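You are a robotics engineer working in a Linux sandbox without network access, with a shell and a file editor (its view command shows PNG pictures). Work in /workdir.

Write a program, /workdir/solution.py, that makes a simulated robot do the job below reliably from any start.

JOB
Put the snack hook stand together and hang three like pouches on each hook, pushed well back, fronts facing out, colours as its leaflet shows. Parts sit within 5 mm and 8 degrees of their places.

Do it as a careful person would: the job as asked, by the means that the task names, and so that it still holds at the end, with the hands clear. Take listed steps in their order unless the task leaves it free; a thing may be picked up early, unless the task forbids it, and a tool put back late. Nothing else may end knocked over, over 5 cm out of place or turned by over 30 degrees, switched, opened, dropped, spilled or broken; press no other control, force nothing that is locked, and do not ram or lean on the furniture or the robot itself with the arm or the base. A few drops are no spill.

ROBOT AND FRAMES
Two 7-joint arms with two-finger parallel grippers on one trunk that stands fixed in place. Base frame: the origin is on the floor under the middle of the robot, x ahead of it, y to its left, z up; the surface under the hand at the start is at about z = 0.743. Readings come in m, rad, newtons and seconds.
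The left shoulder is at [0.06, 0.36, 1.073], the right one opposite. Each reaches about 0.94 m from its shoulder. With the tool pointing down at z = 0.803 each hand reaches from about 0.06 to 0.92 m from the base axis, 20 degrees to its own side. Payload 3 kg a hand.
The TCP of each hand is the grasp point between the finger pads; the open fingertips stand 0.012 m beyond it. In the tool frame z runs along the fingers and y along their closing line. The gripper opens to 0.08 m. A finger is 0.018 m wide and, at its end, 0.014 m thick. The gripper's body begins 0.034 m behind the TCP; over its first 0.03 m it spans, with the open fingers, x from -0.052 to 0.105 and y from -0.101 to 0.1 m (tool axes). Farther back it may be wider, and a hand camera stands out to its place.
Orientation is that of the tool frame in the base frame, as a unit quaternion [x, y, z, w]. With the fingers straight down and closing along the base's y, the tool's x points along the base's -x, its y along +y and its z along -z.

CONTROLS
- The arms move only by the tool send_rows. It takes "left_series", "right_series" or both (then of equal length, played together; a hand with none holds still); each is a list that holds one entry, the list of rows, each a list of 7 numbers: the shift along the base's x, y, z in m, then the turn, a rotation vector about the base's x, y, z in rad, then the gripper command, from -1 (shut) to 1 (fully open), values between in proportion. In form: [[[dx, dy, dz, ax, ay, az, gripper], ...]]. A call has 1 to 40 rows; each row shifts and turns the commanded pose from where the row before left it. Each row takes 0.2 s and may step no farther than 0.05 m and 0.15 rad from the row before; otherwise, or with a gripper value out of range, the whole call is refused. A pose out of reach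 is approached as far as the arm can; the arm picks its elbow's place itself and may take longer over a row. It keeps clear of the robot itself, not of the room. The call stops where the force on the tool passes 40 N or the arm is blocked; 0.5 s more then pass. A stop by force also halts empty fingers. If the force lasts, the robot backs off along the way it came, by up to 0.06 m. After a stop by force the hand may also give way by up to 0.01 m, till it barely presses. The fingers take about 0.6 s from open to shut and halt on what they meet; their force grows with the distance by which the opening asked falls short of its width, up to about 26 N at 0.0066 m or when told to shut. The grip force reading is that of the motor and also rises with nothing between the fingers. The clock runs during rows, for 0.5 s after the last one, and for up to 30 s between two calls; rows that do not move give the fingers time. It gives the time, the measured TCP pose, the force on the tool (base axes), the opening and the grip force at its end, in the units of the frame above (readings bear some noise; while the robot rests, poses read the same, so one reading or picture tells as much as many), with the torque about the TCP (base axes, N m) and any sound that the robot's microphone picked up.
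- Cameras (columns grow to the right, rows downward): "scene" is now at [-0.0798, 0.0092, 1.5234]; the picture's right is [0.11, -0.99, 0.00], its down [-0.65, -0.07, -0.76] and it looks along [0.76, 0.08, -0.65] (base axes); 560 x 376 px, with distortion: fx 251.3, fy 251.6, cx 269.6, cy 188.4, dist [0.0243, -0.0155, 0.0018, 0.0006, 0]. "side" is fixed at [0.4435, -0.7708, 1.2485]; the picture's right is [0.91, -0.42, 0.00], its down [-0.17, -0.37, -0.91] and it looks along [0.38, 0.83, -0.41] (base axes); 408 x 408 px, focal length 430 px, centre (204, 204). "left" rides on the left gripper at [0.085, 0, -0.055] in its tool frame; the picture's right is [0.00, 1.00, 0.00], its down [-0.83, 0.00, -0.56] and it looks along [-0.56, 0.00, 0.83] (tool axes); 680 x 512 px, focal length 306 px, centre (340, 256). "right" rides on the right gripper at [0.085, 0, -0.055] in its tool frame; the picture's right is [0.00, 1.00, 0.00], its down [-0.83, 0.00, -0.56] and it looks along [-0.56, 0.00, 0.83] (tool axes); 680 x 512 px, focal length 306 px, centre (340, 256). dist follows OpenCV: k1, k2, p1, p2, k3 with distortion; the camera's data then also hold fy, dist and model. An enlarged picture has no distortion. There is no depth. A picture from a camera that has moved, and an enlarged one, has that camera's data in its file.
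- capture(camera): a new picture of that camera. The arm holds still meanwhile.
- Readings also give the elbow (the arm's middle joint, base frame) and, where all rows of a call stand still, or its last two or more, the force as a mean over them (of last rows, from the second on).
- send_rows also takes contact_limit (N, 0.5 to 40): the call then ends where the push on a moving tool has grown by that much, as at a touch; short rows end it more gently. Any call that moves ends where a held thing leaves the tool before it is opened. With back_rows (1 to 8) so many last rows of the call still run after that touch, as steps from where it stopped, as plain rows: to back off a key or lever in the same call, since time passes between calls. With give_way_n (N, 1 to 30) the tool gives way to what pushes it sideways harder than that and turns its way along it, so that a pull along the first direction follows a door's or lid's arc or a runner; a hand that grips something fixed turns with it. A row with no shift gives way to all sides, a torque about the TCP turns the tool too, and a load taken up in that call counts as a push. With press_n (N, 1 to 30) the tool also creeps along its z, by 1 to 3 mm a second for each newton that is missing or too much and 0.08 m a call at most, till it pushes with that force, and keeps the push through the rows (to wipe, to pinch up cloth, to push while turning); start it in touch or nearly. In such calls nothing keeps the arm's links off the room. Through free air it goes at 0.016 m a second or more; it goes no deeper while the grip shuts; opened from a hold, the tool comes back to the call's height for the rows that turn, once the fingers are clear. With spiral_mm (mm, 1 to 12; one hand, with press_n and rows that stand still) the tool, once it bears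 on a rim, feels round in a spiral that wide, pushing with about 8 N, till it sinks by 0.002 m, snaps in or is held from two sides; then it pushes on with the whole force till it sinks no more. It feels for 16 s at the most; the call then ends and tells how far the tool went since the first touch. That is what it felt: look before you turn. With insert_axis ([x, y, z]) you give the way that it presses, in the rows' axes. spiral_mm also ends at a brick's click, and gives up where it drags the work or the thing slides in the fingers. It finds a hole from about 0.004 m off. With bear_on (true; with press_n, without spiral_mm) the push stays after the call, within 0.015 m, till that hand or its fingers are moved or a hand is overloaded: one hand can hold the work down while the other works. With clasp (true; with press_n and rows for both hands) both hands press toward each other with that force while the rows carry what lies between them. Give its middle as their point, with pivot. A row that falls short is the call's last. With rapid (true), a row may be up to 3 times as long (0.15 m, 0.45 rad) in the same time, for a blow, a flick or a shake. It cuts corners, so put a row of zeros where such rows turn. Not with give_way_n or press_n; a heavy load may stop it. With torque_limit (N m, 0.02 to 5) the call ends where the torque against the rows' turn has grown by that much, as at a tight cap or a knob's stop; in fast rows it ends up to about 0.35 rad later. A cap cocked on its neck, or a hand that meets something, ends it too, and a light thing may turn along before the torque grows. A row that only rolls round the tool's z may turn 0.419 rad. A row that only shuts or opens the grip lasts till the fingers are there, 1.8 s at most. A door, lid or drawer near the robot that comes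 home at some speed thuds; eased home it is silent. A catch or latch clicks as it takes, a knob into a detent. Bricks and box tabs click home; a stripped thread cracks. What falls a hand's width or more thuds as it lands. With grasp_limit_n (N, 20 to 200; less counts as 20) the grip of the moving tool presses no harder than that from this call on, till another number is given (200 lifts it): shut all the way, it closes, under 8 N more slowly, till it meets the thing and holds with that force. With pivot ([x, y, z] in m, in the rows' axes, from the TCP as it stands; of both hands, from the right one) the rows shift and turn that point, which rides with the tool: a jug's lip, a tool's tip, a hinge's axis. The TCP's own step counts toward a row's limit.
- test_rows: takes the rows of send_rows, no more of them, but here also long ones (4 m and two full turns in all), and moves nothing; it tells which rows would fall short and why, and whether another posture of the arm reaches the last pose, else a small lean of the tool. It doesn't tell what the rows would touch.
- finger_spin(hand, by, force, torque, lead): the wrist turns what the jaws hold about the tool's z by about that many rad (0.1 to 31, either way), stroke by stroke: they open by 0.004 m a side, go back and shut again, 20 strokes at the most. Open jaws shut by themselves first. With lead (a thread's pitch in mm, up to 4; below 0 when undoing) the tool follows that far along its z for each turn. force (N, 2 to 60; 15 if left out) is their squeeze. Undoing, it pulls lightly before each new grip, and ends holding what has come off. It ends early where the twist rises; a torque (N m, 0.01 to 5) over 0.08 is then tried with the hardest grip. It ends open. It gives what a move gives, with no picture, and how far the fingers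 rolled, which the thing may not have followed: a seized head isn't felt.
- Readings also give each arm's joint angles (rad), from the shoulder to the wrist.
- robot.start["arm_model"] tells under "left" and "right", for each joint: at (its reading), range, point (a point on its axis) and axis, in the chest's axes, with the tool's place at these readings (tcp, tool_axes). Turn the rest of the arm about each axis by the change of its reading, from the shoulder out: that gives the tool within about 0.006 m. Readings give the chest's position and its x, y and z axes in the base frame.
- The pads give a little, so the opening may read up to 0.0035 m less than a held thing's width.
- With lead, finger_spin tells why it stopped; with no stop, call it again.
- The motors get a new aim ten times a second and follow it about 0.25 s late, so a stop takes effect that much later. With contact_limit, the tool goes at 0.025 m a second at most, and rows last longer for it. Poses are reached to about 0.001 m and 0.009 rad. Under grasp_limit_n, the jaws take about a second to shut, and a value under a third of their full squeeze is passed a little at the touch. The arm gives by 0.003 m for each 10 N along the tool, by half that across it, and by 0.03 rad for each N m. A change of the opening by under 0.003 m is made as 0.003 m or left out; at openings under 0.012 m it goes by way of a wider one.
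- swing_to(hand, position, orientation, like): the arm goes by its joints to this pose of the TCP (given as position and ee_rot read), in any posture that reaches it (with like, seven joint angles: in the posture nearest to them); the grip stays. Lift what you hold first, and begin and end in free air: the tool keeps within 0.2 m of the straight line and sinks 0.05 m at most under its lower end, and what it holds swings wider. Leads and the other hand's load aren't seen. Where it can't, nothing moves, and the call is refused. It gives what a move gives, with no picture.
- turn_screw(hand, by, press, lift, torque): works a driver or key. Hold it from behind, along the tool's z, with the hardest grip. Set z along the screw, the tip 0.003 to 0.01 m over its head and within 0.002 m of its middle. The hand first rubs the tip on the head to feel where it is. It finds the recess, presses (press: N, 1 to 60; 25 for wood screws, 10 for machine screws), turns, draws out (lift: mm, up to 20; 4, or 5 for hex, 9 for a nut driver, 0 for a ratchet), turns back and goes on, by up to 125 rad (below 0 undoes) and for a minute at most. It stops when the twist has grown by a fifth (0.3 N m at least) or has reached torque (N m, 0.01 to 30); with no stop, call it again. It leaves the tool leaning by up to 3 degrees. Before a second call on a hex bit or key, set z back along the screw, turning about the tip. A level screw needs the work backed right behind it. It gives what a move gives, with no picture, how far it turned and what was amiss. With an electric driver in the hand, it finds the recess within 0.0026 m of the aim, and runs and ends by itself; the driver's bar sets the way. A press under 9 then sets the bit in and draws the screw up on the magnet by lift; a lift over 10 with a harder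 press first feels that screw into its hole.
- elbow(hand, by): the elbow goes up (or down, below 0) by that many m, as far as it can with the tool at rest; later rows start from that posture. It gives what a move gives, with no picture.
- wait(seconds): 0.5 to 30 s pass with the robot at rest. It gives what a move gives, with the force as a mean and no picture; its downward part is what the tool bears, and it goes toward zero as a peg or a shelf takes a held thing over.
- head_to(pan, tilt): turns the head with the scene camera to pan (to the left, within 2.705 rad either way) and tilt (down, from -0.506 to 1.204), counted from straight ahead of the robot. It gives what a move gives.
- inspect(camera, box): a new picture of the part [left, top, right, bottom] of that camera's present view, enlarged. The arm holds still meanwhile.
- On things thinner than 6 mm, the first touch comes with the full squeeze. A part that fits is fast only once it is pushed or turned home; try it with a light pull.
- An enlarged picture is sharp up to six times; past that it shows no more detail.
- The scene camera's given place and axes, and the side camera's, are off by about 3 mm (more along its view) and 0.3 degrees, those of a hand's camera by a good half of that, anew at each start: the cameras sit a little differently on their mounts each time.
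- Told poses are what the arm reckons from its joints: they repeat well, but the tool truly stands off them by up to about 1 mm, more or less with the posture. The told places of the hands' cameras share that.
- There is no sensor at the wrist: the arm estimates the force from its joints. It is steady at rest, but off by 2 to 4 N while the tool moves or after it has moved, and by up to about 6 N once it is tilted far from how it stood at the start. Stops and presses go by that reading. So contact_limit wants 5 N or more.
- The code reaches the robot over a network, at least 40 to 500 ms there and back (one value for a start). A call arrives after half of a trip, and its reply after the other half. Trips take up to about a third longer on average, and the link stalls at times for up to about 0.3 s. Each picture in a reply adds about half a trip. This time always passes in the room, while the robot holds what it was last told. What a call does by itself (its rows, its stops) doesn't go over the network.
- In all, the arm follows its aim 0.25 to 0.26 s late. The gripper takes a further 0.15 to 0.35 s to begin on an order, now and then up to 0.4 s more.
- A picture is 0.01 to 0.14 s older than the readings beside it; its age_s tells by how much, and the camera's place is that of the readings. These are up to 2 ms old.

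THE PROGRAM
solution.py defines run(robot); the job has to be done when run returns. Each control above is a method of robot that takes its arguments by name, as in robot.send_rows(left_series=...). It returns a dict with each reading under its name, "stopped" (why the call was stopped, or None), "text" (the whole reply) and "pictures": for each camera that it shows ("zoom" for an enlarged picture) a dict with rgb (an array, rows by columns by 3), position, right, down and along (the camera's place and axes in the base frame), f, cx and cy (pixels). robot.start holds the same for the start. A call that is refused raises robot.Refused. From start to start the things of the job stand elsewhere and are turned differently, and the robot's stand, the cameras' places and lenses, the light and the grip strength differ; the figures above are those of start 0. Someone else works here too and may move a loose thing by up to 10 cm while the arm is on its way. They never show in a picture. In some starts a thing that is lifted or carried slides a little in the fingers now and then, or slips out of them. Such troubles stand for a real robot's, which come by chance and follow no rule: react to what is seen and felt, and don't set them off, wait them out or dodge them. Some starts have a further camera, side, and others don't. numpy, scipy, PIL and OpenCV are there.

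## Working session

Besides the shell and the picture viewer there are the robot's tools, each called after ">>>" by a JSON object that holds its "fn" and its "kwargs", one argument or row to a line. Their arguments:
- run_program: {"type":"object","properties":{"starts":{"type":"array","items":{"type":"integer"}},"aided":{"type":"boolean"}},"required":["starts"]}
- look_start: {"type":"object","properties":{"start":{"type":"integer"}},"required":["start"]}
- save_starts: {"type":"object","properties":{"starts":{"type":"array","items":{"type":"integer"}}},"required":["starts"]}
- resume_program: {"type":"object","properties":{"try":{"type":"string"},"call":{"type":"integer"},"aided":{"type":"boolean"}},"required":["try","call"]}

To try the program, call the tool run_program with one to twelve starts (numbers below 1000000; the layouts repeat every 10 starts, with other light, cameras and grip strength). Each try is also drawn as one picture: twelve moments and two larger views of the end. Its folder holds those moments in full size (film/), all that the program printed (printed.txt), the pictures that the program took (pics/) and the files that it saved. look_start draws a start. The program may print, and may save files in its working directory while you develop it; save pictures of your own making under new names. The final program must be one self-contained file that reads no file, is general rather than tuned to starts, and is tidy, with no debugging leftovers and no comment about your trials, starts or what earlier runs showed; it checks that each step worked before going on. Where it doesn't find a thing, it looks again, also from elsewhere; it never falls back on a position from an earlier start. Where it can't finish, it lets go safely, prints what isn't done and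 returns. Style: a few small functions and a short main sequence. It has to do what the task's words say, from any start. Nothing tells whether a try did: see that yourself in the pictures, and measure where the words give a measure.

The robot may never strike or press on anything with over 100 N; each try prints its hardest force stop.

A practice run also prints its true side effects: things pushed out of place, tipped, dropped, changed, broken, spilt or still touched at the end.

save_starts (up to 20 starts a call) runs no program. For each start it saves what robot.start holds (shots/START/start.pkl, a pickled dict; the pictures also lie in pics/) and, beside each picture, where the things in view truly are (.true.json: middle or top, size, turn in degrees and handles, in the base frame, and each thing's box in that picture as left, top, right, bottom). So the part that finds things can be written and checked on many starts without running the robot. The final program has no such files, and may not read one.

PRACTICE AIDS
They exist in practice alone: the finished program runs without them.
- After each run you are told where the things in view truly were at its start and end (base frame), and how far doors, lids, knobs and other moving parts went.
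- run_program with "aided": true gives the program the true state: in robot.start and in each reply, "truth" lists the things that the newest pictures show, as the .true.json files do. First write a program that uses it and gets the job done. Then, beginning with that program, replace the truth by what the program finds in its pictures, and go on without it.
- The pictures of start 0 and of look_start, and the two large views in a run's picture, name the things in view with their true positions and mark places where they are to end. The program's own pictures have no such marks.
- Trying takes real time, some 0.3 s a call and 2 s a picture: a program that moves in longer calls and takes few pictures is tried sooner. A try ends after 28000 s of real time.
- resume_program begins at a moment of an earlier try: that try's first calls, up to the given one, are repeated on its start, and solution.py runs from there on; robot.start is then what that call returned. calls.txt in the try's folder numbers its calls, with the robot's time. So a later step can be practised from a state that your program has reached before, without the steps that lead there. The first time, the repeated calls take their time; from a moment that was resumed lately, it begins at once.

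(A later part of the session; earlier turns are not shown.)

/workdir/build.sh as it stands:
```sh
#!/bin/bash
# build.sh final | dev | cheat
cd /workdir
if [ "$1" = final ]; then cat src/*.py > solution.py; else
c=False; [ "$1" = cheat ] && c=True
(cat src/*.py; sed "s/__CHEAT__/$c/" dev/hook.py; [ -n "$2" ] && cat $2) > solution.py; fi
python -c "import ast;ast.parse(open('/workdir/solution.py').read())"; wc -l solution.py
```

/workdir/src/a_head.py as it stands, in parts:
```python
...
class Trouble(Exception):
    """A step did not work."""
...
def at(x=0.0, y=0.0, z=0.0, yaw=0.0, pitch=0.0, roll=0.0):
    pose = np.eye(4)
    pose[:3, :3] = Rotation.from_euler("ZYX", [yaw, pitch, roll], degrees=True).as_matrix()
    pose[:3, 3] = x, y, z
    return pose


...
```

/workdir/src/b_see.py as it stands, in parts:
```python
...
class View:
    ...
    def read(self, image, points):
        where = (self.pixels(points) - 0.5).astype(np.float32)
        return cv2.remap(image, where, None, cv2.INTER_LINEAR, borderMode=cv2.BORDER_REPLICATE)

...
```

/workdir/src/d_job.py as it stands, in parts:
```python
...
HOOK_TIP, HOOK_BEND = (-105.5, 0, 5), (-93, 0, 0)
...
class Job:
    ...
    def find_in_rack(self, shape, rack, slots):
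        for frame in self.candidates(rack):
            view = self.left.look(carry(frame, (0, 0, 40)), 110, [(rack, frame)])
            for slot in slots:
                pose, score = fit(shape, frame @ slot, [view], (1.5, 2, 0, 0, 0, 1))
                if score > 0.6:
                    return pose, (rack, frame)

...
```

```bash
cd /workdir && cat src/c_hand.py && cat src/d_job.py
```

```text
# ---------------------------------------------------------------- the hands

DOWN = at(pitch=180)


def hold(x=0.0, y=0.0, z=0.0, lean=0.0, tip=0.0, spin=0.0):
    """A tool pointing down. Lean brings its wrist toward the robot, tip to the right;
    spin swings its camera from the robot's side round to the right."""
    return at(x, y, z, pitch=-lean, roll=tip) @ at(yaw=spin) @ DOWN


class Hand:
    def __init__(self, robot, side):
        self.robot, self.side, self.sign = robot, side, 1 if side == "left" else -1
        self.shoulder = np.array([60, 360 * self.sign, 1073])
        self.opening, self.offset, self.white = 80, np.zeros(3), np.ones(3)
        self.source = self.grasp = None
        self.note(robot.start)

    def note(self, reply):
        self.pose = at(*1000 * np.array(reply[self.side + "_position"]))
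        self.pose[:3, :3] = Rotation.from_quat(reply[self.side + "_ee_rot"]).as_matrix()
        self.width = 1000 * reply[self.side + "_grip_width"]
        return reply

    def slack(self, pose):
        """How much farther than to this pose the arm could stretch."""
        to_shoulder = self.shoulder - carry(pose, [0, 0, -207])
        along = to_shoulder @ pose[:3, 2]
        return 719 - np.hypot(along, np.sqrt(to_shoulder @ to_shoulder - along ** 2) - 88)

    def first_in_reach(self, poses, spare=6):
        return next((pose for pose in poses if self.slack(pose) > spare), None)

    def split(self, pose):
        """Position, tilt and spin, the spin counted within the wrist's range."""
        turn = Rotation.from_matrix((pose @ DOWN)[:3, :3])
        low = -np.pi * (1 + self.sign / 4)
        spin = (2 * np.arctan2(*turn.as_quat()[2:]) - low) % (2 * np.pi) + low
        return np.r_[spot(pose), (turn * Rotation.from_rotvec([0, 0, -spin])).as_rotvec(), spin]

    @staticmethod
    def join(parts):
        pose = at(*parts[:3])
        pose[:3, :3] = Rotation.from_rotvec(parts[3:6]).as_matrix()
        return pose @ at(yaw=np.degrees(parts[6])) @ DOWN

    def send(self, steps, **limits):
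        """Plays the steps and tells whether a touch ended them."""
        rows = [[*map(float, step), self.opening / 40 - 1] for step in steps]
        for first in range(0, len(rows), 40):
            series = {self.side + "_series": [rows[first:first + 40]]}
            stopped = self.note(self.robot.send_rows(**series, **limits))["stopped"]
            if self.source is not None and self.width < 0.8:
                self.source = None
                raise Trouble("it slipped out of the fingers")
            if stopped and not limits:
                raise Trouble(stopped)
            if stopped:
                return True
        return False

    def move(self, goal, step=40, **limits):
        start = self.split(self.pose)
        change = self.split(goal) - start
        count = int(max(norm(change[:3]) / step, (norm(change[3:6]) + abs(change[6])) / 0.145)) + 1
        poses = [self.join(start + change * k / count) for k in range(count + 1)]
        return self.send([[*(spot(b) - spot(a)) / 1000, *turn_between(a, b)]
                          for a, b in zip(poses, poses[1:])], **limits)

    def trim(self, goal, step=15):
        for _ in range(3):
            if not near(self.pose, goal, 0.6, 0.25):
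                self.move(goal, step)
        if not near(self.pose, goal, 3, 2):
            raise Trouble(f"the {self.side} hand fell short")

    def rise(self, height, step=40):
        self.move(at(z=height) @ self.pose, step)

    def travel(self, goal, height):
        """Goes up to at least that height, across, and down to the goal."""
        if near(goal, self.pose, 5, 3):
            return
        for end in (self.pose, goal):
            via = at(z=max(0, height - spot(end)[2])) @ end
            while self.slack(via) < 4:
                via[:2, 3] += 0.01 * (self.shoulder - spot(via))[:2]
            if not near(via, self.pose, 5, 3):
                self.move(via)
        if not near(goal, self.pose, 5, 3):
            self.move(goal)

    def grip(self, opening):
        if opening != self.opening:
            self.opening = opening
            self.send([[0] * 6] * 3)

    def descend(self, goal):
        self.trim(at(z=25) @ goal)
        self.trim(goal, 8)

    def take(self, thing, width):
        """Shuts on the thing at that pose, which has to be that wide."""
        self.grip(0)
        if abs(self.width - width) > 1:
            raise Trouble("the grasp missed")
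        self.source, self.grasp = self.pose, inv(thing) @ self.pose

    def release(self, clearance, height):
        self.source = None
        self.grip(min(self.width + clearance, 80))
        self.rise(height, height / 4)

    def calibrate(self):
        """Learns the camera's colour cast, and where it truly sits, from the open fingers."""
        self.grip(80)
        picture = self.robot.capture(camera=self.side)["pictures"][self.side]
        self.lens, self.lens_pose = View(picture), self.pose
        flanks = [(9, s * y, z) for s in (-1, 1) for y, z in ((52, 0), (52, 4), (57, -18), (59, -22))]
        self.white = np.median(self.lens.read(self.lens.rgb, carry(self.pose, [flanks]))[0], axis=0)
        seen = refit(pads(self.width), self.pose, [View(picture, 0, self.white)], (2.5, 2, 2.5, 0, 0, 0), 0.4)
        self.offset = spot(inv(seen) @ self.pose)

    def look(self, point=None, radius=0, screens=()):
        """A view, enlarged about the point if one is given."""
        if point is None:
            picture = self.robot.capture(camera=self.side)["pictures"][self.side]
        else:
            lens, point = self.lens, carry(self.lens_pose @ inv(self.pose), point)
            part = radius * lens.focal / ((point - lens.eye) @ lens.axes[:, 2]) / lens.size[1]
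            half = lens.size * np.clip(part, 0.1, 0.5)
            middle = np.clip(lens.pixels(point), half, lens.size - half)
            box = [int(edge) for edge in (*(middle - half), *(middle + half))]
            picture = self.robot.inspect(camera=self.side, box=box)["pictures"]["zoom"]
        return View(picture, self.pose[:3, :3] @ self.offset, self.white, [self.screen(), *screens])

    def screen(self):
        return gripper(self.width), self.pose


def lookout(point, heading, distance, lean):
    """The tool pose whose camera faces the point from that distance."""
    return at(*point, yaw=heading) @ hold(lean=lean) @ at(0.562 * distance - 85, 0, 55 - 0.827 * distance)



# ---------------------------------------------------------------- the job

UPRIGHT_HOLD = hold(z=188, lean=15)
BAR_HOLD = hold(z=22, spin=-90)
HOOK_HOLD = hold(z=23, tip=-17, spin=-90)
POUCH_HOLD = hold(z=5.5, tip=12, spin=90) @ at(z=-12)
BAR_PLACE, BAR_PARKED = at(50, 0, 184), at(-45, 0, 8)
POUCH_DEPTHS = (27.5, 51.5, 75)
HOOK_TIP, HOOK_BEND = (-105.5, 0, 5), (-93, 0, 0)
NUDGES = ((0, 0), (0, 0), (1.5, 0), (0, -2), (-1.5, 0), (0, 2))
VIEWPOINTS = ((0, 0), (-60, -120), (40, 100))


class Job:
    def __init__(self, robot):
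        self.left, self.right = Hand(robot, "left"), Hand(robot, "right")
        self.table = 743
        self.base = self.colours = None

    def travel(self, hand, goal):
        hand.travel(goal, self.table + 285)

    def overlook(self, hand, ahead=0, outward=0):
        self.travel(hand, lookout((770 + ahead, 50 + hand.sign * (280 + outward), self.table), 0, 500, 0))

    def both(self, point=None, radius=0):
        return [hand.look(point, radius, [other.screen()])
                for hand, other in ((self.left, self.right), (self.right, self.left))]

    def find(self, shape, views, y, z=0, count=1, step=8, least=0.3):
        grid = (np.arange(470, 1050, step), np.arange(*y, step), z, np.arange(-48, 49, 8))
        return [pose for pose, score in search(shape, views, at(z=self.table), grid, count) if score > least]

    def candidates(self, shape):
        """Where such a thing seems to stand among the parts, from one viewpoint after another."""
        for viewpoint in VIEWPOINTS:
            self.overlook(self.left, *viewpoint)
            yield from self.find(shape, [self.left.look()], (0, 750))
        raise Trouble(f"the {shape.name} was not found")

    def find_in_rack(self, shape, rack, slots):
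        for frame in self.candidates(rack):
            view = self.left.look(carry(frame, (0, 0, 40)), 110, [(rack, frame)])
            for slot in slots:
                pose, score = fit(shape, frame @ slot, [view], (1.5, 2, 0, 0, 0, 1))
                if score > 0.6:
                    return pose, (rack, frame)

    def survey(self, height_doubt=0):
        for viewpoint in VIEWPOINTS:
            for hand in (self.left, self.right):
                self.overlook(hand, *viewpoint)
            views = self.both()
            for base in self.find(BASE, views, (-200, 350), step=12):
                self.base = refit(BASE, base, views, (6, 4, height_doubt, 0, 0, 1))
                return
        raise Trouble("the base was not found")

    def get_bearings(self):
        """Calibrates the cameras, finds the base and feels its height."""
        for hand in (self.right, self.left):
            self.overlook(hand)
            hand.calibrate()
        self.survey(8)
        touch = self.base @ hold(-35, 30, 8 + 12)
        hand.grip(10)
        self.travel(hand, at(z=25) @ touch)
        if not hand.move(at(z=-6) @ touch, 2, contact_limit=5) or abs(spot(hand.pose - touch)[2]) > 6:
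            raise Trouble("the base was not felt")
        self.table = spot(hand.pose)[2] - 8 - 12
        self.survey()

    def read_leaflet(self):
        votes = Counter()
        for y in (-150, -350, 50):
            self.travel(self.right, lookout((1000, y, self.table + 90), 0, 480, 20))
            votes += leaflet_votes(self.right.look())
            print(votes)
            for colours, count in votes.most_common(1):
                if count >= max(2, 0.7 * sum(votes.values())):
                    self.colours = colours
                    return
        self.colours = ("green", "red", "yellow")

    def workable(self, base):
        return min(self.left.slack(base @ at(50, SOCKETS[0], 50) @ UPRIGHT_HOLD),
                   self.left.slack(base @ at(50, SEATS[2], 230) @ HOOK_HOLD),
                   self.right.slack(base @ at(25, SEATS[0], 230) @ POUCH_HOLD)) > 15

    def stroke(self):
        for lean in range(-5, 46):
            for hand in (self.left, self.right):
                z = 12 * np.cos(np.radians(lean)) + 9 * abs(np.sin(np.radians(lean)))
                push = hold(89, 0, z, lean=lean, spin=180)
                if hand.slack(self.base @ push) > 5:
                    return hand, push, 36 if lean > 0 else 80, True
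        hand = self.left if yaw_of(self.base) < 14 else self.right
        push = hand.first_in_reach(self.base @ hold(27, 135 * hand.sign, 34, lean=lean, spin=-90) for lean in range(11))
        if push is None:
            raise Trouble("the base is out of reach")
        return hand, inv(self.base) @ push, 45, False

    def draw_base_near(self):
        last = None
        for _ in range(12):
            needed = next(d for d in range(0, 400, 5) if self.workable(at(x=-d) @ self.base))
            if not needed:
                break
            hand, push, length, on_table = self.stroke()
            if last != (hand, on_table):
                if last and last[0] is not hand:
                    self.overlook(last[0])
                self.travel(hand, at(z=70) @ self.base @ push)
                self.base = refit(BASE, self.base, [hand.look()], (4, 4, 0, 0, 0, 2))
            last = hand, on_table
            hand.trim(at(z=12) @ self.base @ push)
            hand.move(at(z=-4 * on_table) @ self.base @ push, 2.5, contact_limit=5)
            length = min(length, needed + 15)
            turn = np.clip(6 - yaw_of(self.base), -length / 12, length / 12) * on_table
            goal = self.base @ at(-length, yaw=turn)
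            hand.move(at(z=1) @ goal @ inv(self.base) @ hand.pose, 6)
            hand.move(goal @ at(6, 0, 40) @ push, 12)
            hand.rise(50)
            guess = goal @ at(5) if on_table else self.base @ at(-12, yaw=8)
            self.base = refit(BASE, guess, [hand.look()], (8, 5, 0, 0, 0, 4))
        if last:
            self.survey()

    def seat(self, shape, support, frame, offset, gap, focus, radius, doubt):
        """Lowers the held part from that gap into its place, given in its support's frame."""
        hand, place = self.left, frame @ offset
        focus = carry(place, focus)
        self.travel(hand, at(z=gap) @ place @ hand.grasp)
        for nudge in NUDGES:
            held, views = hand.pose @ inv(hand.grasp), self.both(focus, radius)
            for view in views:
                register(view, support, frame, spot(held))
            hand.grasp = inv(refit(shape, held, views, doubt)) @ hand.pose
            hand.trim(place @ at(*nudge, gap - 5) @ hand.grasp)
            hand.move(place @ at(*nudge, -5) @ hand.grasp, 3, contact_limit=7)
            if spot(hand.pose @ inv(hand.grasp) - place)[2] < 4:
                hand.release(14, 50)
                refit(shape, place, self.both(focus, radius), (2, 2, 2, 1, 1, 1), 0.4)
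                return
            hand.move(at(z=gap) @ place @ hand.grasp, 10)
        raise Trouble(f"the {shape.name} would not go home")

    def mount_upright(self, y):
        hand = self.left
        upright, holder = self.find_in_rack(UPRIGHT, HOLDER, [at(0, -30, 12), at(0, 30, 12)])
        hand.grip(50)
        self.travel(self.right, lookout(carry(self.base, (50, y, 48)), 55, 350, 16))
        self.travel(hand, at(z=50) @ upright @ UPRIGHT_HOLD)
        upright = refit(UPRIGHT, upright, [hand.look(screens=[holder])], (2, 2, 0, 0, 0, 1), 0.5)
        hand.descend(upright @ UPRIGHT_HOLD)
        hand.take(upright, 16)
        hand.rise(45, 10)
        self.seat(UPRIGHT, BASE, self.base, at(50, y, 8), 42, (0, 0, 45), 75, (3, 2, 3, 0.3, 1.5, 0))

    def fetch_bar(self):
        hand = self.left
        bar = next(self.candidates(BAR))
        goal = hand.first_in_reach((bar @ hold(z=41, lean=lean, spin=180) for lean in range(10, 46)), 3)
        if goal is None:
            raise Trouble("the bar is out of reach")
        grasp = inv(bar) @ goal
        hand.grip(52)
        self.travel(hand, at(z=45) @ goal)
        bar = refit(BAR, bar, [hand.look()], (3, 3, 0, 0, 0, 1.5))
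        hand.trim(at(z=10) @ bar @ grasp)
        hand.move(at(z=-6) @ bar @ grasp, 2, contact_limit=5)
        hand.rise(1.5)
        hand.take(bar, 34.6)
        hand.rise(65, 10)
        place = self.base @ BAR_PARKED
        hand.move(self.base @ at(110, 50, 65) @ hand.grasp, 25)
        hand.move(place @ at(0, 50, 57) @ hand.grasp, 25)
        hand.move(place @ at(z=8) @ hand.grasp, 20)
        hand.move(place @ at(z=-5) @ hand.grasp, 2.5, contact_limit=5)
        hand.release(18, 30)

    def mount_bar(self):
        hand, bar = self.left, self.base @ BAR_PARKED
        self.overlook(hand)
        self.travel(self.right, lookout(spot(self.base @ BAR_PLACE), 50, 420, 35))
        hand.grip(30)
        self.travel(hand, at(z=60) @ bar @ BAR_HOLD)
        bar = refit(BAR, bar, self.both(), (2, 2, 0, 0, 0, 1))
        hand.descend(bar @ BAR_HOLD)
        hand.take(bar, 4.8)
        hand.rise(30, 10)
        self.seat(BAR, POSTS, self.base, BAR_PLACE, 36, (0, -40, 30), 150, (2, 3, 3, 1.5, 0, 0.5))

    def mount_hook(self, y):
        hand, bar = self.left, self.base @ BAR_PLACE
        hook, rest = self.find_in_rack(HOOK, REST, [at(0, slot, 27, pitch=-2) for slot in (50, 0, -50)])
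        self.travel(self.right, lookout(carry(bar, (0, y, 20)), yaw_of(bar) + 30, 340, 33))
        hand.grip(30)
        self.travel(hand, hook @ at(-30, -50, 100) @ HOOK_HOLD)
        hook = level(refit(HOOK, hook, [hand.look(screens=[rest])], (2, 2, 0, 0, 0, 1.5), 0.55))
        hand.descend(hook @ HOOK_HOLD)
        hand.take(hook, 11.3)
        hand.rise(40, 8)
        self.seat(HOOK, BAR, bar, at(0, y, 8), 38, (-30, 0, 25), 75, (1.5, 3, 3, 2, 1, 0))

    def pick_pouch(self, shape):
        hand = self.right
        hand.grip(20)
        for ahead, aside in VIEWPOINTS:
            self.travel(hand, lookout((770 + ahead, -260 + aside, self.table + 100), 20, 380, 0))
            found = self.find(shape, [hand.look()], (-600, spot(self.base)[1] - 150), 104, 3, least=0.41)
            if found:
                break
        else:
            raise Trouble(f"no {shape.name} was found")
        pouch = min(found, key=lambda pose: spot(pose) @ pose[:3, 0])
        goal = hand.first_in_reach(pouch @ at(z=5.5, pitch=-lean) @ at(z=-5.5) @ POUCH_HOLD for lean in range(25))
        if goal is None:
            raise Trouble(f"the {shape.name} is out of reach")
        grasp = inv(pouch) @ goal
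        self.travel(hand, pouch @ at(-45, 0, 50) @ grasp)
        pouch = refit(HEADERS[shape.tint], pouch, [hand.look()], (3, 3, 0.7, 0, 0, 3), 0.33)
        hand.descend(pouch @ grasp)
        if grasp[0, 2] > 0.03:
            hand.move(pouch @ at(-110 * grasp[0, 2]) @ grasp, 5)
        hand.take(hand.pose @ inv(POUCH_HOLD), 1.8)
        hand.rise(40, 10)
        hand.move(pouch @ at(-20, 0, 122) @ POUCH_HOLD, 20)

    def hang_pouch(self, index, depth):
        hand, colour, y, yaw = self.right, self.colours[index], SEATS[index], yaw_of(self.base)
        hook = self.base @ BAR_PLACE @ at(-2, y, 7, pitch=-5)
        self.travel(self.left, lookout(carry(hook, HOOK_TIP), yaw - 30, 330, 36))
        self.pick_pouch(POUCHES[colour])

        def onto(point):
            return at(*carry(hook, point), yaw) @ hand.grasp
        hand.move(onto((-150, -y - 215, 48)), 25)
        hand.move(onto((-150, -18, 10)), 25)
        views = self.both(carry(hook, (-118, -10, 0)), 55)
        held = refit(HEADERS[colour], hand.pose @ inv(hand.grasp), views[:1], (0, 3, 3, 4, 0, 0), 0.2)
        hand.grasp = inv(held) @ hand.pose
        for view in views:
            view.screens.append((POUCHES[colour], held))
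        hook = refit(TIP, hook, views, (3, 0, 0, 0, 2, 1.5), 0.5)
        hand.trim(onto((-120, 0, 7.5)))
        for point, step in (((-105, 0, 5.5), 4), ((-93, 0, 2.5), 3), ((-76, 0, 1.5), 5), ((-depth, 0, 0), 5)):
            if hand.move(onto(point), step, contact_limit=8):
                raise Trouble("snagged")
            if point[0] == -76:
                views = self.both(carry(hook, (-83, 0, 0)), 55)
                for view in views:
                    view.screens.append((POUCHES[colour], hand.pose @ inv(hand.grasp)))
                fit(TIP, hook, views, (2, 0, 0, 0, 1, 1))
        hand.trim(onto((-depth, 0, -2)), 3)
        hand.release(5, 25)
        fit(POUCHES[colour], at(*carry(hook, (-depth, 0, -4)), yaw), [self.left.look(carry(hook, (-depth, 0, -30)), 90, [hand.screen()])], (2, 1, 1, 2, 2, 3))

    def finish(self):
        self.overlook(self.right)
        self.travel(self.left, lookout(carry(self.base, (0, 0, 190)), yaw_of(self.base), 300, -20))
        self.left.look(carry(self.base, (0, 0, 190)), 130)

    def let_go(self):
        """Puts what a hand still holds back where it was taken, and draws both hands clear."""
        for hand in (self.left, self.right):
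            if hand.source is not None:
                self.travel(hand, at(z=50) @ hand.source @ hand.grasp)
                hand.move(at(z=-3) @ hand.source @ hand.grasp, 3, contact_limit=6)
            if hand.opening == 0:
                hand.release(10, 40)
        for hand in (self.left, self.right):
            self.overlook(hand)

    def steps(self):
        yield "finding the base", self.survey
        yield "reading the leaflet", self.read_leaflet
        yield "drawing the base within reach", self.draw_base_near
        yield "the right upright", partial(self.mount_upright, SOCKETS[0])
        yield "fetching the cross bar", self.fetch_bar
        yield "the left upright", partial(self.mount_upright, SOCKETS[1])
        yield "the cross bar", self.mount_bar
        for index, y in enumerate(SEATS):
            yield f"hook {index + 1}", partial(self.mount_hook, y)
        for row, depth in enumerate(POUCH_DEPTHS):
            for index in range(3):
                yield f"pouch {row + 1} on hook {index + 1}", partial(self.hang_pouch, index, depth)
        yield "the last look", self.finish


def run(robot):
    job = Job(robot)
    steps = list(job.steps())
    for done, (name, step) in enumerate(steps):
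        for _ in range(2):
            try:
                step()
                break
            except (Trouble, robot.Refused) as trouble:
                print(f"Trouble with {name}: {trouble}")
                job.let_go()
                job.survey()
        else:
            print("Not done:", ", ".join(name for name, _ in steps[done:]))
            return
    print("Done.")
```

```bash
cd /workdir && cat dev/hook.py && cat dev/x1.py && cat rep.sh fl.sh pr.sh && cat show.py && cat dev/tools.py && cat ev.py && ls runs | tail -30
```

```text
# ================= development wrapper (not part of the final program)
import pickle, traceback, sys, time
np.set_printoptions(precision=1, suppress=True, linewidth=200)
CHEAT = __CHEAT__
_S = dict(truth=[], n=0, t=0, pic=0, hands=[])
def _six(T): return np.r_[spot(T), Rotation.from_matrix(T[:3, :3]).as_euler('ZYX', degrees=True)]
class _Robot:
    def __init__(s, r): s.r = r; s.start = r.start; s.Refused = r.Refused
    def __getattr__(s, name):
        def call(**kw):
            r = getattr(s.r, name)(**kw); _S['n'] += 1; _S['t'] = r.get('t', _S['t'])
            for p in (r.get('pictures') or {}).values():
                p['truth'] = r.get('truth') or []; p['n'] = _S['n']
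            if name == 'send_rows':
                h = 'left' if 'left_series' in kw else 'right'; rows = kw[h + '_series'][0]
                ex = {k: v for k, v in r.items() if k not in ('text', 'truth', 'pictures', 't', 'stopped') and not k.startswith(('left_', 'right_', 'chest', 'head', 'left joints', 'right joints', 'stopped in'))}
                if ex == _S.get('ex'): ex = {}
                else: _S['ex'] = ex
                who = [f.name for f in traceback.extract_stack()[:-2] if f.name not in ('main', 'run', '<module>', '_run')][-3:]
                print('  #%d %.0fs %s %s n%d p%s F%s w%.1f' % (_S['n'], _S['t'], h[0].upper(), '/'.join(who), len(rows), 1000 * np.array(r[h + '_position']), np.array(r[h + '_force']), 1000 * r[h + '_grip_width']),
                      ('STOP ' + ('touch' if 'changed by as much' in r['stopped'] else '!!' + r['stopped'])) if r['stopped'] else '', ('!!TEXT ' + r['text'][:400].replace('\n', ' ')) if r[h + '_grip_width'] < 0.0008 else '', '!!REACH' if 'out of reach' in r['text'] else '', ('!!' + str(ex)) if ex else '')
            return r
        return call
_vi = View.__init__
def _vinit(self, picture, shift=0.0, white=1.0, screens=()):
    _vi(self, picture, shift, white, screens)
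    self.truth, self.n, self.white = picture.get('truth', []), picture.get('n', 0), white
    self.meta = {k: v for k, v in picture.items() if k not in ('rgb', 'truth')}; self.shift = shift
View.__init__ = _vinit
_NAMES = {'base': 'base', 'upright': 'upright', 'bar': 'cross', 'hook': 'display', 'green': 'pea snack', 'red': 'haw', 'yellow': 'peanut', "hook's": 'display'}
def _truths(shape, views):
    out = {}
    key = _NAMES.get(shape.name.split()[0]) if shape.name != 'hook rest' else None
    for v in views:
        for t in v.truth:
            if key and key in t['name']:
                c = 1000 * np.array(t['centre']); y = t['yaw'] + 90
                if key == 'upright': y = (y + 45) % 90 - 45
                T = at(*c, y)
                if key == 'display': T = T @ at(pitch=-t['tilt']) @ at(50, 0, -8)
                else: T = T @ at(z={'base': -19, 'upright': -100, 'cross': -16}.get(key, 43))
                out[tuple(np.round(c / 8))] = (T, t['tilt'])
    return list(out.values())
def _dump(kind, shape, views, **kw):
    _S['pic'] += 1
    pk = lambda s: (s.name, s.tint, s.boxes, s.hole)
    pickle.dump(dict(kind=kind, shape=pk(shape), who=[f.name for f in traceback.extract_stack()[:-2] if f.name != 'refit'][-3:], line=[f.line for f in traceback.extract_stack()[:-2] if f.name != 'refit'][-1], truths=_truths(shape, views),
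                     views=[dict(meta=v.meta, shift=v.eye - 1000 * np.array(v.meta['position']), white=v.white, n=v.n, truth=v.truth, screens=[(pk(s), p) for s, p in v.screens]) for v in views], **kw), _S['log'])
    _S['log'].flush()
_fit, _search = fit, search
def fit(shape, guess, views, doubt):
    pose, score = _fit(shape, guess, views, doubt)
    if _S.get('in'): return pose, score
    _dump('fit', shape, views, guess=guess, doubt=doubt, pose=pose, score=score)
    T = _truths(shape, views); msg = ''
    if T:
        t, tilt = min(T, key=lambda t: norm(spot(t[0]) - spot(guess)))
        mid = at(z=100) if shape.name == 'upright' else at(-100) if 'tip' in shape.name else np.eye(4)
        e = _six(inv(t @ mid) @ pose @ mid); msg = 'err%s tilt %d' % (e, tilt)
        if score > 0.05 and (norm(e[:3]) > 4 or abs(e[3:]).max() > 4): msg += ' !!OFF'
        if CHEAT and (norm(e[:3]) > 6 or score < 0.2) and norm(spot(t) - spot(guess)) < 20: pose, score2, msg = t, 1.0, msg + ' CHEAT'
        else: score2 = score
    else: score2 = max(score, 0.5) if CHEAT else score
    print('FIT %d %s %.2f' % (_S['pic'], shape.name, score), 'at', _six(pose), 'd', _six(inv(guess) @ pose), msg)
    return pose, score2
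def search(shape, views, frame, grid, count=1):
    _S['in'] = 1; t0 = time.time()
    try: found = _search(shape, views, frame, grid, count)
    finally: _S['in'] = 0
    _dump('search', shape, views, frame=frame, grid=grid, count=count, found=found)
    T = [t for t, _ in _truths(shape, views) if abs(spot(inv(frame) @ t)[2] - np.mean(grid[2])) < (15 if shape.name == 'base' else 3.5)]
    print('SEARCH %d' % _S['pic'], shape.name, '%.1fs' % (time.time() - t0), len(T), [(round(float(s), 2), int(min([norm(spot(p) - spot(t)) for t in T] or [-1]))) for p, s in found])
    good = [p for p, s in found if s > (0.41 if count > 1 else 0.3)]
    if CHEAT and T and (not good or any(min(norm(spot(p) - spot(t)) for t in T) > 15 for p in good[:count]) or len(good) < len(T)):
        print('!!SEARCH CHEAT'); return [(t, 1.0) for t in T]
    return found
_run = run
def run(robot):
    _S['log'] = open('fits.pkl', 'wb')
    try: _run(_Robot(robot))
    except Exception: print('!!CRASH', traceback.format_exc())
    for i in range(42): print(' ' * 80)
def show(r, key):
    for t in r.get('truth', []):
        if key in t['name']: print('TRUE', t['name'], t['centre'], t['yaw'], t['tilt'])
def _run(robot):
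    job = Job(robot); h = job.right; h.opening = 20
    h.trim(at(z=-4.5) @ h.pose); p0 = h.pose.copy()
    h.take(h.pose @ inv(POUCH_HOLD), 1.8)
    try:
        h.rise(40, 10); h.rise(95); h.move(at(-29, 7, 5) @ h.pose)
        h.move(at(-130, 0, 140) @ p0)
        h.move(at(-130, 0, 15) @ p0, 20)
        print(h.move(at(-130, 0, -8) @ p0, 2, contact_limit=5))
        h.release(12, 30)
    except Trouble as e: print('Trouble', e)
    robot.wait(seconds=1)
    show(robot.capture(camera='right'), 'peanut')
#!/bin/bash
for r in runs/$1; do echo "== $r"; grep -E '!!|CHEAT|^Trouble|^Not|^Done|^[A-EG-RT-Za-z]' $r/printed.txt | grep -v "^Counter({('green', 'red', 'yellow'): [2-9]})" | sed 's/ at \[[^]]*\] d \[[^]]*\]//; s/  */ /g' | cut -c1-${2:-200}; done
#!/bin/bash
grep -E "^FIT|^SEARCH|!!|^[A-Za-z]" runs/$1/printed.txt | sed 's/ at \[[^]]*\] d \[[^]]*\]//; s/  */ /g' | cut -c1-${2:-170}
#!/bin/bash
r=${1:-$(ls -d runs/* | tail -1)}; cat $r/printed.txt | sed 's/ J \[[^]]*\]//; s/ q \[[^]]*\]//' | grep -v "^ *$" | sed "s/{.stopped.*//; s/the force on the tool changed by as much.*/touch/" | cut -c1-${2:-300}
exec(open('/workdir/dev/tools.py').read())
# show.py cols run:id,id run:id ...
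ims=[]
for a in sys.argv[2:]:
    run,ids=a.split(':'); R=records(run)
    for i in ids.split(','):
        full=i.endswith('f'); r=R[int(i.rstrip('f'))-1]; sh=Shape(*r['shape'])
        items=[(sh,r['pose'],(0,255,0))] if r['kind']=='fit' else [(sh,p,(0,255,0) if s>0.3 else (255,0,255)) for p,s in r['found']]
        for v in views_of(r): ims.append(cv2.resize(draw(v,items,1),(480,360),interpolation=cv2.INTER_AREA) if full else draw(v,items,1,(480,360)))
sheet(ims,int(sys.argv[1]))
import sys,json,pickle,glob,time
exec(open('/workdir/src/a_head.py').read()+open('/workdir/src/b_see.py').read())
np.set_printoptions(precision=2,suppress=True,linewidth=170)
def loadpic(f):
    p=json.load(open(f+'.json')); p['rgb']=cv2.imread(f+'.png')[:,:,::-1].copy(); return p
def toolpose(d,h):
    T=np.eye(4); T[:3,:3]=Rotation.from_quat(d[h+'_ee_rot']).as_matrix(); T[:3,3]=1000*np.array(d[h+'_position']); return T
def six(T): return np.r_[spot(T),Rotation.from_matrix(T[:3,:3]).as_euler('ZYX',degrees=True)]
def draw(view,items,scale=1,crop=None):
    im=np.clip(view.rgb*160,0,255).astype(np.uint8)[:,:,::-1].copy()
    im=cv2.resize(im,None,fx=scale,fy=scale,interpolation=cv2.INTER_CUBIC); U=[]
    for shape,pose,col in items:
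        p=shape.outline(0.01,1500,carry(inv(pose),view.eye))[0]; P=carry(pose,p); P=P[view.shows(P)]
        u=view.pixels(P)*scale; U.append(u)
        for x,y in u.astype(int): im[y,x]=col
    if crop:
        U=np.vstack(U)
        if len(U):
            c=(U.min(0)+U.max(0))/2; r=max((U.max(0)-U.min(0))/crop)*1.15/2*np.array(crop)
            a=np.maximum(c-r,0).astype(int); b=(c+r).astype(int); im=im[a[1]:b[1]+1,a[0]:b[0]+1]
        k=min(crop[0]/im.shape[1],crop[1]/im.shape[0]); im=cv2.resize(im,None,fx=k,fy=k,interpolation=cv2.INTER_AREA)
        o=np.zeros((crop[1],crop[0],3),np.uint8); o[:im.shape[0],:im.shape[1]]=im[:crop[1],:crop[0]]; im=o
    return im
def sheet(ims,cols,out='/workdir/v/a.png'):
    ims=list(ims); ims+=[ims[0]*0]*(-len(ims)%cols)
    cv2.imwrite(out,np.vstack([np.hstack(ims[i:i+cols]) for i in range(0,len(ims),cols)]))
def records(run):
    run=glob.glob(f'/workdir/runs/{run}')[0]; f=open(glob.glob(run+'/**/fits.pkl',recursive=True)[0],'rb'); out=[]
    while True:
        try: r=pickle.load(f); r['run']=run; r['id']=len(out)+1; out.append(r)
        except EOFError: return out
_IDX={};_NS={}
_key=lambda m:(*np.round(m['position'],4),round(m['f'],1),round(m['cx'],1),m.get('age_s'))
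def mkview(run,v):
    if run not in _IDX:
        _IDX[run]={}; _NS[run]={}
        for g in sorted(glob.glob(run+'/pics/*.json'),key=lambda g:int(g.split('/')[-1].split('_')[0])):
            if 'true' not in g: _IDX[run].setdefault(_key(json.load(open(g))),[]).append(g[:-5]+'.png')
        for r in records(run.split('/')[-1]):
            for w in r['views']: _NS[run].setdefault(_key(w['meta']),set()).add(w['n'])
    k=_key(v['meta']); f=_IDX[run][k][sorted(_NS[run][k]).index(v['n'])]
    p=dict(v['meta']); p['rgb']=cv2.imread(f)[:,:,::-1].copy()
    w=View(p,v['shift'],v['white'],[(Shape(*s),q) for s,q in v['screens']]); w.truth=v['truth']; return w
def views_of(r): return [mkview(r['run'],v) for v in r['views']]
def shape_of(r):
    n=r['shape'][0]
    for s in [x for x in globals().values() if isinstance(x,Shape)]+list(POUCHES.values()):
        if s.name==n: return s
    return Shape(*r['shape'])
exec(open('/workdir/dev/tools.py').read())
import collections,os
def evaluate(runs,want=lambda r:True,refit=None,verbose=0):
    E=collections.defaultdict(list)
    for run in runs:
        for r in records(run):
            if r['kind']!='fit' or not r['truths'] or not want(r): continue
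            sh=shape_of(r)
            pose,score=(r['pose'],r['score']) if refit is None else refit(sh,r,views_of(r))
            t,tilt=min(r['truths'],key=lambda t:norm(spot(t[0])-spot(r['guess'])))
            mid=at(z=100) if 'upright' in sh.name else np.eye(4)
            e=six(inv(t@mid)@pose@mid); E[(r['who'][-1],sh.name.split()[-1])].append(np.r_[e,score])
            if verbose and norm(e[:3])>verbose: print('   ',run,r['id'],sh.name,e,round(score,2))
    for k,a in E.items():
        a=np.array(a); f=lambda x:' '.join('%5.1f'%v for v in x)
        print('%-26s n%3d mean %s | sd %s | max %s | sc %.2f %.2f'%('/'.join(k),len(a),f(a.mean(0)[:6]),f(a.std(0)[:4]),f(abs(a).max(0)[:4]),a[:,6].min(),a[:,6].mean()))
def names(pat): return sorted(os.path.basename(p) for p in glob.glob('/workdir/runs/'+pat))
std=lambda sh,r,v:fit(sh,r['guess'],v,r['doubt'])
if __name__=='__main__' and len(sys.argv)>1 and sys.argv[0].endswith('ev.py'): evaluate(names(sys.argv[1]),verbose=float(sys.argv[2]) if len(sys.argv)>2 else 0)
002_start3
003_start8
004_start3
005_start3
006_start8
007_start4
008_start4
009_start4
010_start4
011_start4
012_start4
013_start1
013_start3
013_start9
014_start0
014_start8
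015_start21
015_start22
016_start23
016_start24
016_start25
016_start26
017_start21
```

View /workdir/start0/pics/000_scene.png

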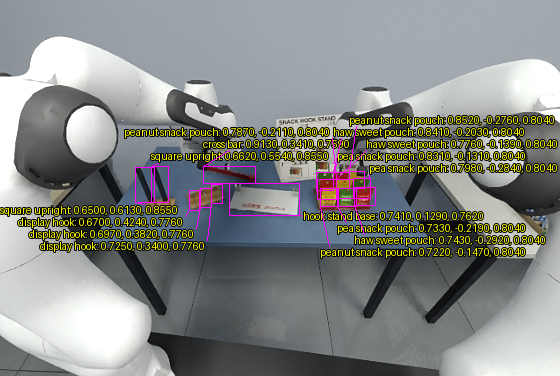

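```bash
cd /workdir && python - <<'E'
import re
p='src/d_job.py'; s=open(p).read()
s=s.replace('yield "finding the base", self.survey','yield "finding the base", self.get_bearings')
s=s.replace('at(z=50) @ hand.source @ hand.grasp','at(z=50) @ hand.source').replace('at(z=-3) @ hand.source @ hand.grasp','at(z=-3) @ hand.source')
s=s.replace('''            print(votes)
''','').replace('''        self.colours = ("green", "red", "yellow")
''','''        raise Trouble("the leaflet could not be read")
''')
s=s.replace('HOOK_TIP, HOOK_BEND = (-105.5, 0, 5), (-93, 0, 0)','HOOK_TIP = (-105.5, 0, 5)')
s=s.replace('def find_in_rack(self, shape, rack, slots):','def find_in_rack(self, shape, rack, slots, least):').replace('if score > 0.6:','if score > least:')
s=s.replace('[at(0, -30, 12), at(0, 30, 12)])','[at(0, -30, 12), at(0, 30, 12)], 0.25)').replace('(2, 2, 0, 0, 0, 1), 0.5)','(2, 2, 0, 0, 0, 1), 0.3)')
s=s.replace('for slot in (50, 0, -50)])','for slot in (50, 0, -50)], 0.6)').replace('(2, 2, 0, 0, 0, 1.5), 0.55)','(2, 2, 0, 0, 0, 1.5), 0.65)')
open(p,'w').write(s)
E
./build.sh dev
```

```text
793 solution.py
```

>>> {"fn": "run_program", "kwargs": {
  "starts": [27,29,33,34,35,31],
  "aided": true
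}}

```text
start 27: the program ran to its end; ended at 260 s after 173 calls; force stops 0; side effects: none; picture: runs/018_start27/film.png
truly, at the start (base frame, m): hook stand base middle [0.713, 0.061, 0.764], turned -73.0 degrees; square upright middle [0.71, 0.561, 0.857], turned -83.0 degrees; square upright middle [0.718, 0.502, 0.857], turned -83.0 degrees; cross bar middle [0.926, 0.33, 0.761], turned -92.0 degrees; display hook middle [0.669, 0.372, 0.778], turned -94.0 degrees; pea snack pouch middle [0.716, -0.286, 0.806], turned -91.0 degrees; pea snack pouch middle [0.769, -0.36, 0.806], turned -91.0 degrees; pea snack pouch middle [0.828, -0.216, 0.806], turned -91.0 degrees; display hook middle [0.665, 0.323, 0.778], turned -94.0 degrees; haw sweet pouch middle [0.714, -0.359, 0.806], turned -91.0 degrees; haw sweet pouch middle [0.773, -0.215, 0.806], turned -91.0 degrees; haw sweet pouch middle [0.826, -0.289, 0.806], turned -91.0 degrees; display hook middle [0.662, 0.273, 0.778], turned -94.0 degrees; peanut snack pouch middle [0.718, -0.213, 0.806], turned -91.0 degrees; peanut snack pouch middle [0.771, -0.288, 0.806], turned -91.0 degrees; peanut snack pouch middle [0.824, -0.362, 0.806], turned -91.0 degrees
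truly, at the end (base frame, m): hook stand base middle [0.668, 0.049, 0.764], turned -77.0 degrees; square upright middle [0.687, 0.192, 0.853], turned -77.0 degrees; square upright middle [0.747, -0.071, 0.853], turned -77.0 degrees; cross bar middle [0.626, 0.039, 0.769], turned -77.0 degrees; display hook middle [0.669, 0.372, 0.778], turned -94.0 degrees; pea snack pouch middle [0.716, -0.286, 0.806], turned -91.0 degrees; pea snack pouch middle [0.769, -0.36, 0.806], turned -91.0 degrees; pea snack pouch middle [0.828, -0.216, 0.806], turned -91.0 degrees; display hook middle [0.665, 0.323, 0.778], turned -94.0 degrees; haw sweet pouch middle [0.714, -0.359, 0.806], turned -91.0 degrees; haw sweet pouch middle [0.773, -0.215, 0.806], turned -91.0 degrees; haw sweet pouch middle [0.826, -0.289, 0.806], turned -91.0 degrees; display hook middle [0.662, 0.273, 0.778], turned -94.0 degrees; peanut snack pouch middle [0.718, -0.213, 0.806], turned -91.0 degrees; peanut snack pouch middle [0.771, -0.288, 0.806], turned -91.0 degrees; peanut snack pouch middle [0.824, -0.362, 0.806], turned -91.0 degrees

start 29: the program ran to its end; ended at 68 s after 38 calls; force stops 1, the hardest at 40 N; side effects: none; picture: runs/018_start29/film.png
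truly, at the start (base frame, m): hook stand base middle [0.781, 0.002, 0.749], turned -98.0 degrees; square upright middle [0.688, 0.448, 0.842], turned -99.0 degrees; square upright middle [0.679, 0.388, 0.842], turned -99.0 degrees; cross bar middle [0.909, 0.331, 0.746], turned -99.0 degrees; display hook middle [0.756, 0.319, 0.764], turned -87.0 degrees; pea snack pouch middle [0.768, -0.332, 0.791], turned -113.0 degrees; pea snack pouch middle [0.788, -0.421, 0.791], turned -114.0 degrees; pea snack pouch middle [0.898, -0.309, 0.791], turned -113.0 degrees; display hook middle [0.758, 0.269, 0.764], turned -87.0 degrees; haw sweet pouch middle [0.738, -0.398, 0.791], turned -113.0 degrees; haw sweet pouch middle [0.847, -0.287, 0.791], turned -113.0 degrees; haw sweet pouch middle [0.868, -0.376, 0.791], turned -113.0 degrees; display hook middle [0.76, 0.219, 0.764], turned -87.0 degrees; peanut snack pouch middle [0.797, -0.265, 0.791], turned -113.0 degrees; peanut snack pouch middle [0.818, -0.354, 0.791], turned -113.0 degrees; peanut snack pouch middle [0.839, -0.443, 0.791], turned -114.0 degrees
truly, at the end (base frame, m): hook stand base middle [0.781, 0.002, 0.749], turned -98.0 degrees; square upright middle [0.688, 0.448, 0.842], turned -99.0 degrees; square upright middle [0.679, 0.388, 0.842], turned -99.0 degrees; cross bar middle [0.909, 0.331, 0.746], turned -99.0 degrees; display hook middle [0.756, 0.319, 0.764], turned -87.0 degrees; pea snack pouch middle [0.768, -0.332, 0.791], turned -113.0 degrees; pea snack pouch middle [0.788, -0.421, 0.791], turned -114.0 degrees; pea snack pouch middle [0.898, -0.309, 0.791], turned -113.0 degrees; display hook middle [0.758, 0.269, 0.764], turned -87.0 degrees; haw sweet pouch middle [0.738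, -0.398, 0.791], turned -113.0 degrees; haw sweet pouch middle [0.847, -0.287, 0.791], turned -113.0 degrees; haw sweet pouch middle [0.868, -0.376, 0.791], turned -113.0 degrees; display hook middle [0.76, 0.219, 0.764], turned -87.0 degrees; peanut snack pouch middle [0.797, -0.265, 0.791], turned -113.0 degrees; peanut snack pouch middle [0.818, -0.354, 0.791], turned -113.0 degrees; peanut snack pouch middle [0.839, -0.443, 0.791], turned -114.0 degrees

start 33: the program ran to its end; ended at 407 s after 222 calls; force stops 0; side effects: none; picture: runs/018_start33/film.png
truly, at the start (base frame, m): hook stand base middle [0.815, 0.141, 0.767], turned -82.0 degrees; square upright middle [0.657, 0.585, 0.86], turned -111.0 degrees; square upright middle [0.636, 0.53, 0.86], turned -111.0 degrees; cross bar middle [0.947, 0.402, 0.764], turned -101.0 degrees; display hook middle [0.579, 0.415, 0.781], turned -72.0 degrees; pea snack pouch middle [0.694, -0.189, 0.809], turned -73.0 degrees; pea snack pouch middle [0.768, -0.243, 0.809], turned -73.0 degrees; pea snack pouch middle [0.779, -0.087, 0.809], turned -73.0 degrees; display hook middle [0.594, 0.368, 0.781], turned -72.0 degrees; haw sweet pouch middle [0.715, -0.259, 0.809], turned -73.0 degrees; haw sweet pouch middle [0.726, -0.103, 0.809], turned -73.0 degrees; haw sweet pouch middle [0.8, -0.157, 0.809], turned -73.0 degrees; display hook middle [0.61, 0.32, 0.781], turned -72.0 degrees; peanut snack pouch middle [0.673, -0.119, 0.809], turned -73.0 degrees; peanut snack pouch middle [0.747, -0.173, 0.809], turned -73.0 degrees; peanut snack pouch middle [0.82, -0.227, 0.809], turned -73.0 degrees
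truly, at the end (base frame, m): hook stand base middle [0.618, 0.119, 0.767], turned -83.0 degrees; square upright middle [0.652, 0.259, 0.856], turned -84.0 degrees; square upright middle [0.683, -0.01, 0.856], turned -83.0 degrees; cross bar middle [0.572, 0.115, 0.772], turned -83.0 degrees; display hook middle [0.579, 0.415, 0.781], turned -72.0 degrees; pea snack pouch middle [0.694, -0.189, 0.809], turned -73.0 degrees; pea snack pouch middle [0.768, -0.243, 0.809], turned -73.0 degrees; pea snack pouch middle [0.779, -0.087, 0.809], turned -73.0 degrees; display hook middle [0.594, 0.368, 0.781], turned -72.0 degrees; haw sweet pouch middle [0.715, -0.259, 0.809], turned -73.0 degrees; haw sweet pouch middle [0.726, -0.103, 0.809], turned -73.0 degrees; haw sweet pouch middle [0.8, -0.157, 0.809], turned -73.0 degrees; display hook middle [0.61, 0.32, 0.781], turned -72.0 degrees; peanut snack pouch middle [0.673, -0.119, 0.809], turned -73.0 degrees; peanut snack pouch middle [0.747, -0.173, 0.809], turned -73.0 degrees; peanut snack pouch middle [0.82, -0.227, 0.809], turned -73.0 degrees

start 34: the program ran to its end; ended at 303 s after 207 calls; force stops 0; side effects: none; picture: runs/018_start34/film.png
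truly, at the start (base frame, m): hook stand base middle [0.808, 0.138, 0.768], turned -90.0 degrees; square upright middle [0.734, 0.606, 0.861], turned -108.0 degrees; square upright middle [0.716, 0.549, 0.861], turned -108.0 degrees; cross bar middle [0.846, 0.477, 0.765], turned -81.0 degrees; display hook middle [0.671, 0.454, 0.782], turned -82.0 degrees; pea snack pouch middle [0.657, -0.177, 0.81], turned -88.0 degrees; pea snack pouch middle [0.715, -0.248, 0.81], turned -88.0 degrees; pea snack pouch middle [0.765, -0.101, 0.81], turned -88.0 degrees; display hook middle [0.678, 0.405, 0.782], turned -82.0 degrees; haw sweet pouch middle [0.66, -0.25, 0.81], turned -88.0 degrees; haw sweet pouch middle [0.71, -0.103, 0.81], turned -88.0 degrees; haw sweet pouch middle [0.767, -0.174, 0.81], turned -88.0 degrees; display hook middle [0.685, 0.355, 0.782], turned -82.0 degrees; peanut snack pouch middle [0.655, -0.104, 0.81], turned -88.0 degrees; peanut snack pouch middle [0.712, -0.176, 0.81], turned -88.0 degrees; peanut snack pouch middle [0.77, -0.247, 0.81], turned -88.0 degrees
truly, at the end (base frame, m): hook stand base middle [0.612, 0.122, 0.768], turned -84.0 degrees; square upright middle [0.648, 0.262, 0.857], turned -84.0 degrees; square upright middle [0.676, -0.006, 0.857], turned -84.0 degrees; cross bar middle [0.568, 0.117, 0.773], turned -83.0 degrees; display hook middle [0.671, 0.454, 0.782], turned -82.0 degrees; pea snack pouch middle [0.657, -0.177, 0.81], turned -88.0 degrees; pea snack pouch middle [0.715, -0.248, 0.81], turned -88.0 degrees; pea snack pouch middle [0.765, -0.101, 0.81], turned -88.0 degrees; display hook middle [0.678, 0.405, 0.782], turned -82.0 degrees; haw sweet pouch middle [0.66, -0.25, 0.81], turned -88.0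 degrees; haw sweet pouch middle [0.71, -0.103, 0.81], turned -88.0 degrees; haw sweet pouch middle [0.767, -0.174, 0.81], turned -88.0 degrees; display hook middle [0.685, 0.355, 0.782], turned -82.0 degrees; peanut snack pouch middle [0.655, -0.104, 0.81], turned -88.0 degrees; peanut snack pouch middle [0.712, -0.176, 0.81], turned -88.0 degrees; peanut snack pouch middle [0.77, -0.247, 0.81], turned -88.0 degrees

start 35: the program ran to its end; ended at 313 s after 173 calls; force stops 0; side effects: none; picture: runs/018_start35/film.png
truly, at the start (base frame, m): hook stand base middle [0.751, 0.128, 0.759], turned -84.0 degrees; square upright middle [0.538, 0.449, 0.852], turned -72.0 degrees; square upright middle [0.556, 0.392, 0.852], turned -72.0 degrees; cross bar middle [0.876, 0.328, 0.756], turned -70.0 degrees; display hook middle [0.697, 0.419, 0.774], turned -70.0 degrees; pea snack pouch middle [0.69, -0.236, 0.801], turned -84.0 degrees; pea snack pouch middle [0.752, -0.303, 0.801], turned -84.0 degrees; pea snack pouch middle [0.793, -0.153, 0.801], turned -84.0 degrees; display hook middle [0.714, 0.372, 0.774], turned -70.0 degrees; haw sweet pouch middle [0.697, -0.308, 0.801], turned -84.0 degrees; haw sweet pouch middle [0.738, -0.158, 0.801], turned -84.0 degrees; haw sweet pouch middle [0.8, -0.226, 0.801], turned -84.0 degrees; display hook middle [0.73, 0.325, 0.774], turned -70.0 degrees; peanut snack pouch middle [0.684, -0.163, 0.801], turned -84.0 degrees; peanut snack pouch middle [0.745, -0.231, 0.801], turned -84.0 degrees; peanut snack pouch middle [0.806, -0.298, 0.801], turned -84.0 degrees
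truly, at the end (base frame, m): hook stand base middle [0.611, 0.124, 0.759], turned -83.0 degrees; square upright middle [0.644, 0.264, 0.848], turned -83.0 degrees; square upright middle [0.676, -0.004, 0.848], turned -83.0 degrees; cross bar middle [0.567, 0.12, 0.764], turned -83.0 degrees; display hook middle [0.697, 0.419, 0.774], turned -70.0 degrees; pea snack pouch middle [0.69, -0.236, 0.801], turned -84.0 degrees; pea snack pouch middle [0.752, -0.303, 0.801], turned -84.0 degrees; pea snack pouch middle [0.793, -0.153, 0.801], turned -84.0 degrees; display hook middle [0.714, 0.372, 0.774], turned -70.0 degrees; haw sweet pouch middle [0.697, -0.308, 0.801], turned -84.0 degrees; haw sweet pouch middle [0.738, -0.158, 0.801], turned -84.0 degrees; haw sweet pouch middle [0.8, -0.226, 0.801], turned -84.0 degrees; display hook middle [0.73, 0.325, 0.774], turned -70.0 degrees; peanut snack pouch middle [0.684, -0.163, 0.801], turned -84.0 degrees; peanut snack pouch middle [0.745, -0.231, 0.801], turned -84.0 degrees; peanut snack pouch middle [0.806, -0.298, 0.801], turned -84.0 degrees

start 31: the program ran to its end; ended at 314 s after 219 calls; force stops 0; side effects: none; picture: runs/018_start31/film.png
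truly, at the start (base frame, m): hook stand base middle [0.783, 0.034, 0.765], turned -93.0 degrees; square upright middle [0.74, 0.528, 0.858], turned -64.0 degrees; square upright middle [0.767, 0.474, 0.858], turned -64.0 degrees; cross bar middle [0.923, 0.383, 0.762], turned -68.0 degrees; display hook middle [0.765, 0.353, 0.779], turned -121.0 degrees; pea snack pouch middle [0.746, -0.285, 0.807], turned -101.0 degrees; pea snack pouch middle [0.785, -0.367, 0.807], turned -101.0 degrees; pea snack pouch middle [0.868, -0.235, 0.807], turned -101.0 degrees; display hook middle [0.739, 0.31, 0.779], turned -121.0 degrees; haw sweet pouch middle [0.731, -0.356, 0.807], turned -101.0 degrees; haw sweet pouch middle [0.814, -0.224, 0.807], turned -101.0 degrees; haw sweet pouch middle [0.853, -0.307, 0.807], turned -101.0 degrees; display hook middle [0.713, 0.267, 0.779], turned -121.0 degrees; peanut snack pouch middle [0.76, -0.213, 0.807], turned -101.0 degrees; peanut snack pouch middle [0.799, -0.296, 0.807], turned -101.0 degrees; peanut snack pouch middle [0.839, -0.378, 0.807], turned -101.0 degrees
truly, at the end (base frame, m): hook stand base middle [0.674, 0.032, 0.765], turned -84.0 degrees; square upright middle [0.709, 0.172, 0.854], turned -84.0 degrees; square upright middle [0.737, -0.097, 0.854], turned -84.0 degrees; cross bar middle [0.629, 0.028, 0.77], turned -85.0 degrees; display hook middle [0.765, 0.353, 0.779], turned -121.0 degrees; pea snack pouch middle [0.746, -0.285, 0.807], turned -101.0 degrees; pea snack pouch middle [0.785, -0.367, 0.807], turned -101.0 degrees; pea snack pouch middle [0.868, -0.235, 0.807], turned -101.0 degrees; display hook middle [0.739, 0.31, 0.779], turned -121.0 degrees; haw sweet pouch middle [0.731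, -0.356, 0.807], turned -101.0 degrees; haw sweet pouch middle [0.814, -0.224, 0.807], turned -101.0 degrees; haw sweet pouch middle [0.853, -0.307, 0.807], turned -101.0 degrees; display hook middle [0.713, 0.267, 0.779], turned -121.0 degrees; peanut snack pouch middle [0.76, -0.213, 0.807], turned -101.0 degrees; peanut snack pouch middle [0.799, -0.296, 0.807], turned -101.0 degrees; peanut snack pouch middle [0.839, -0.378, 0.807], turned -101.0 degrees
```

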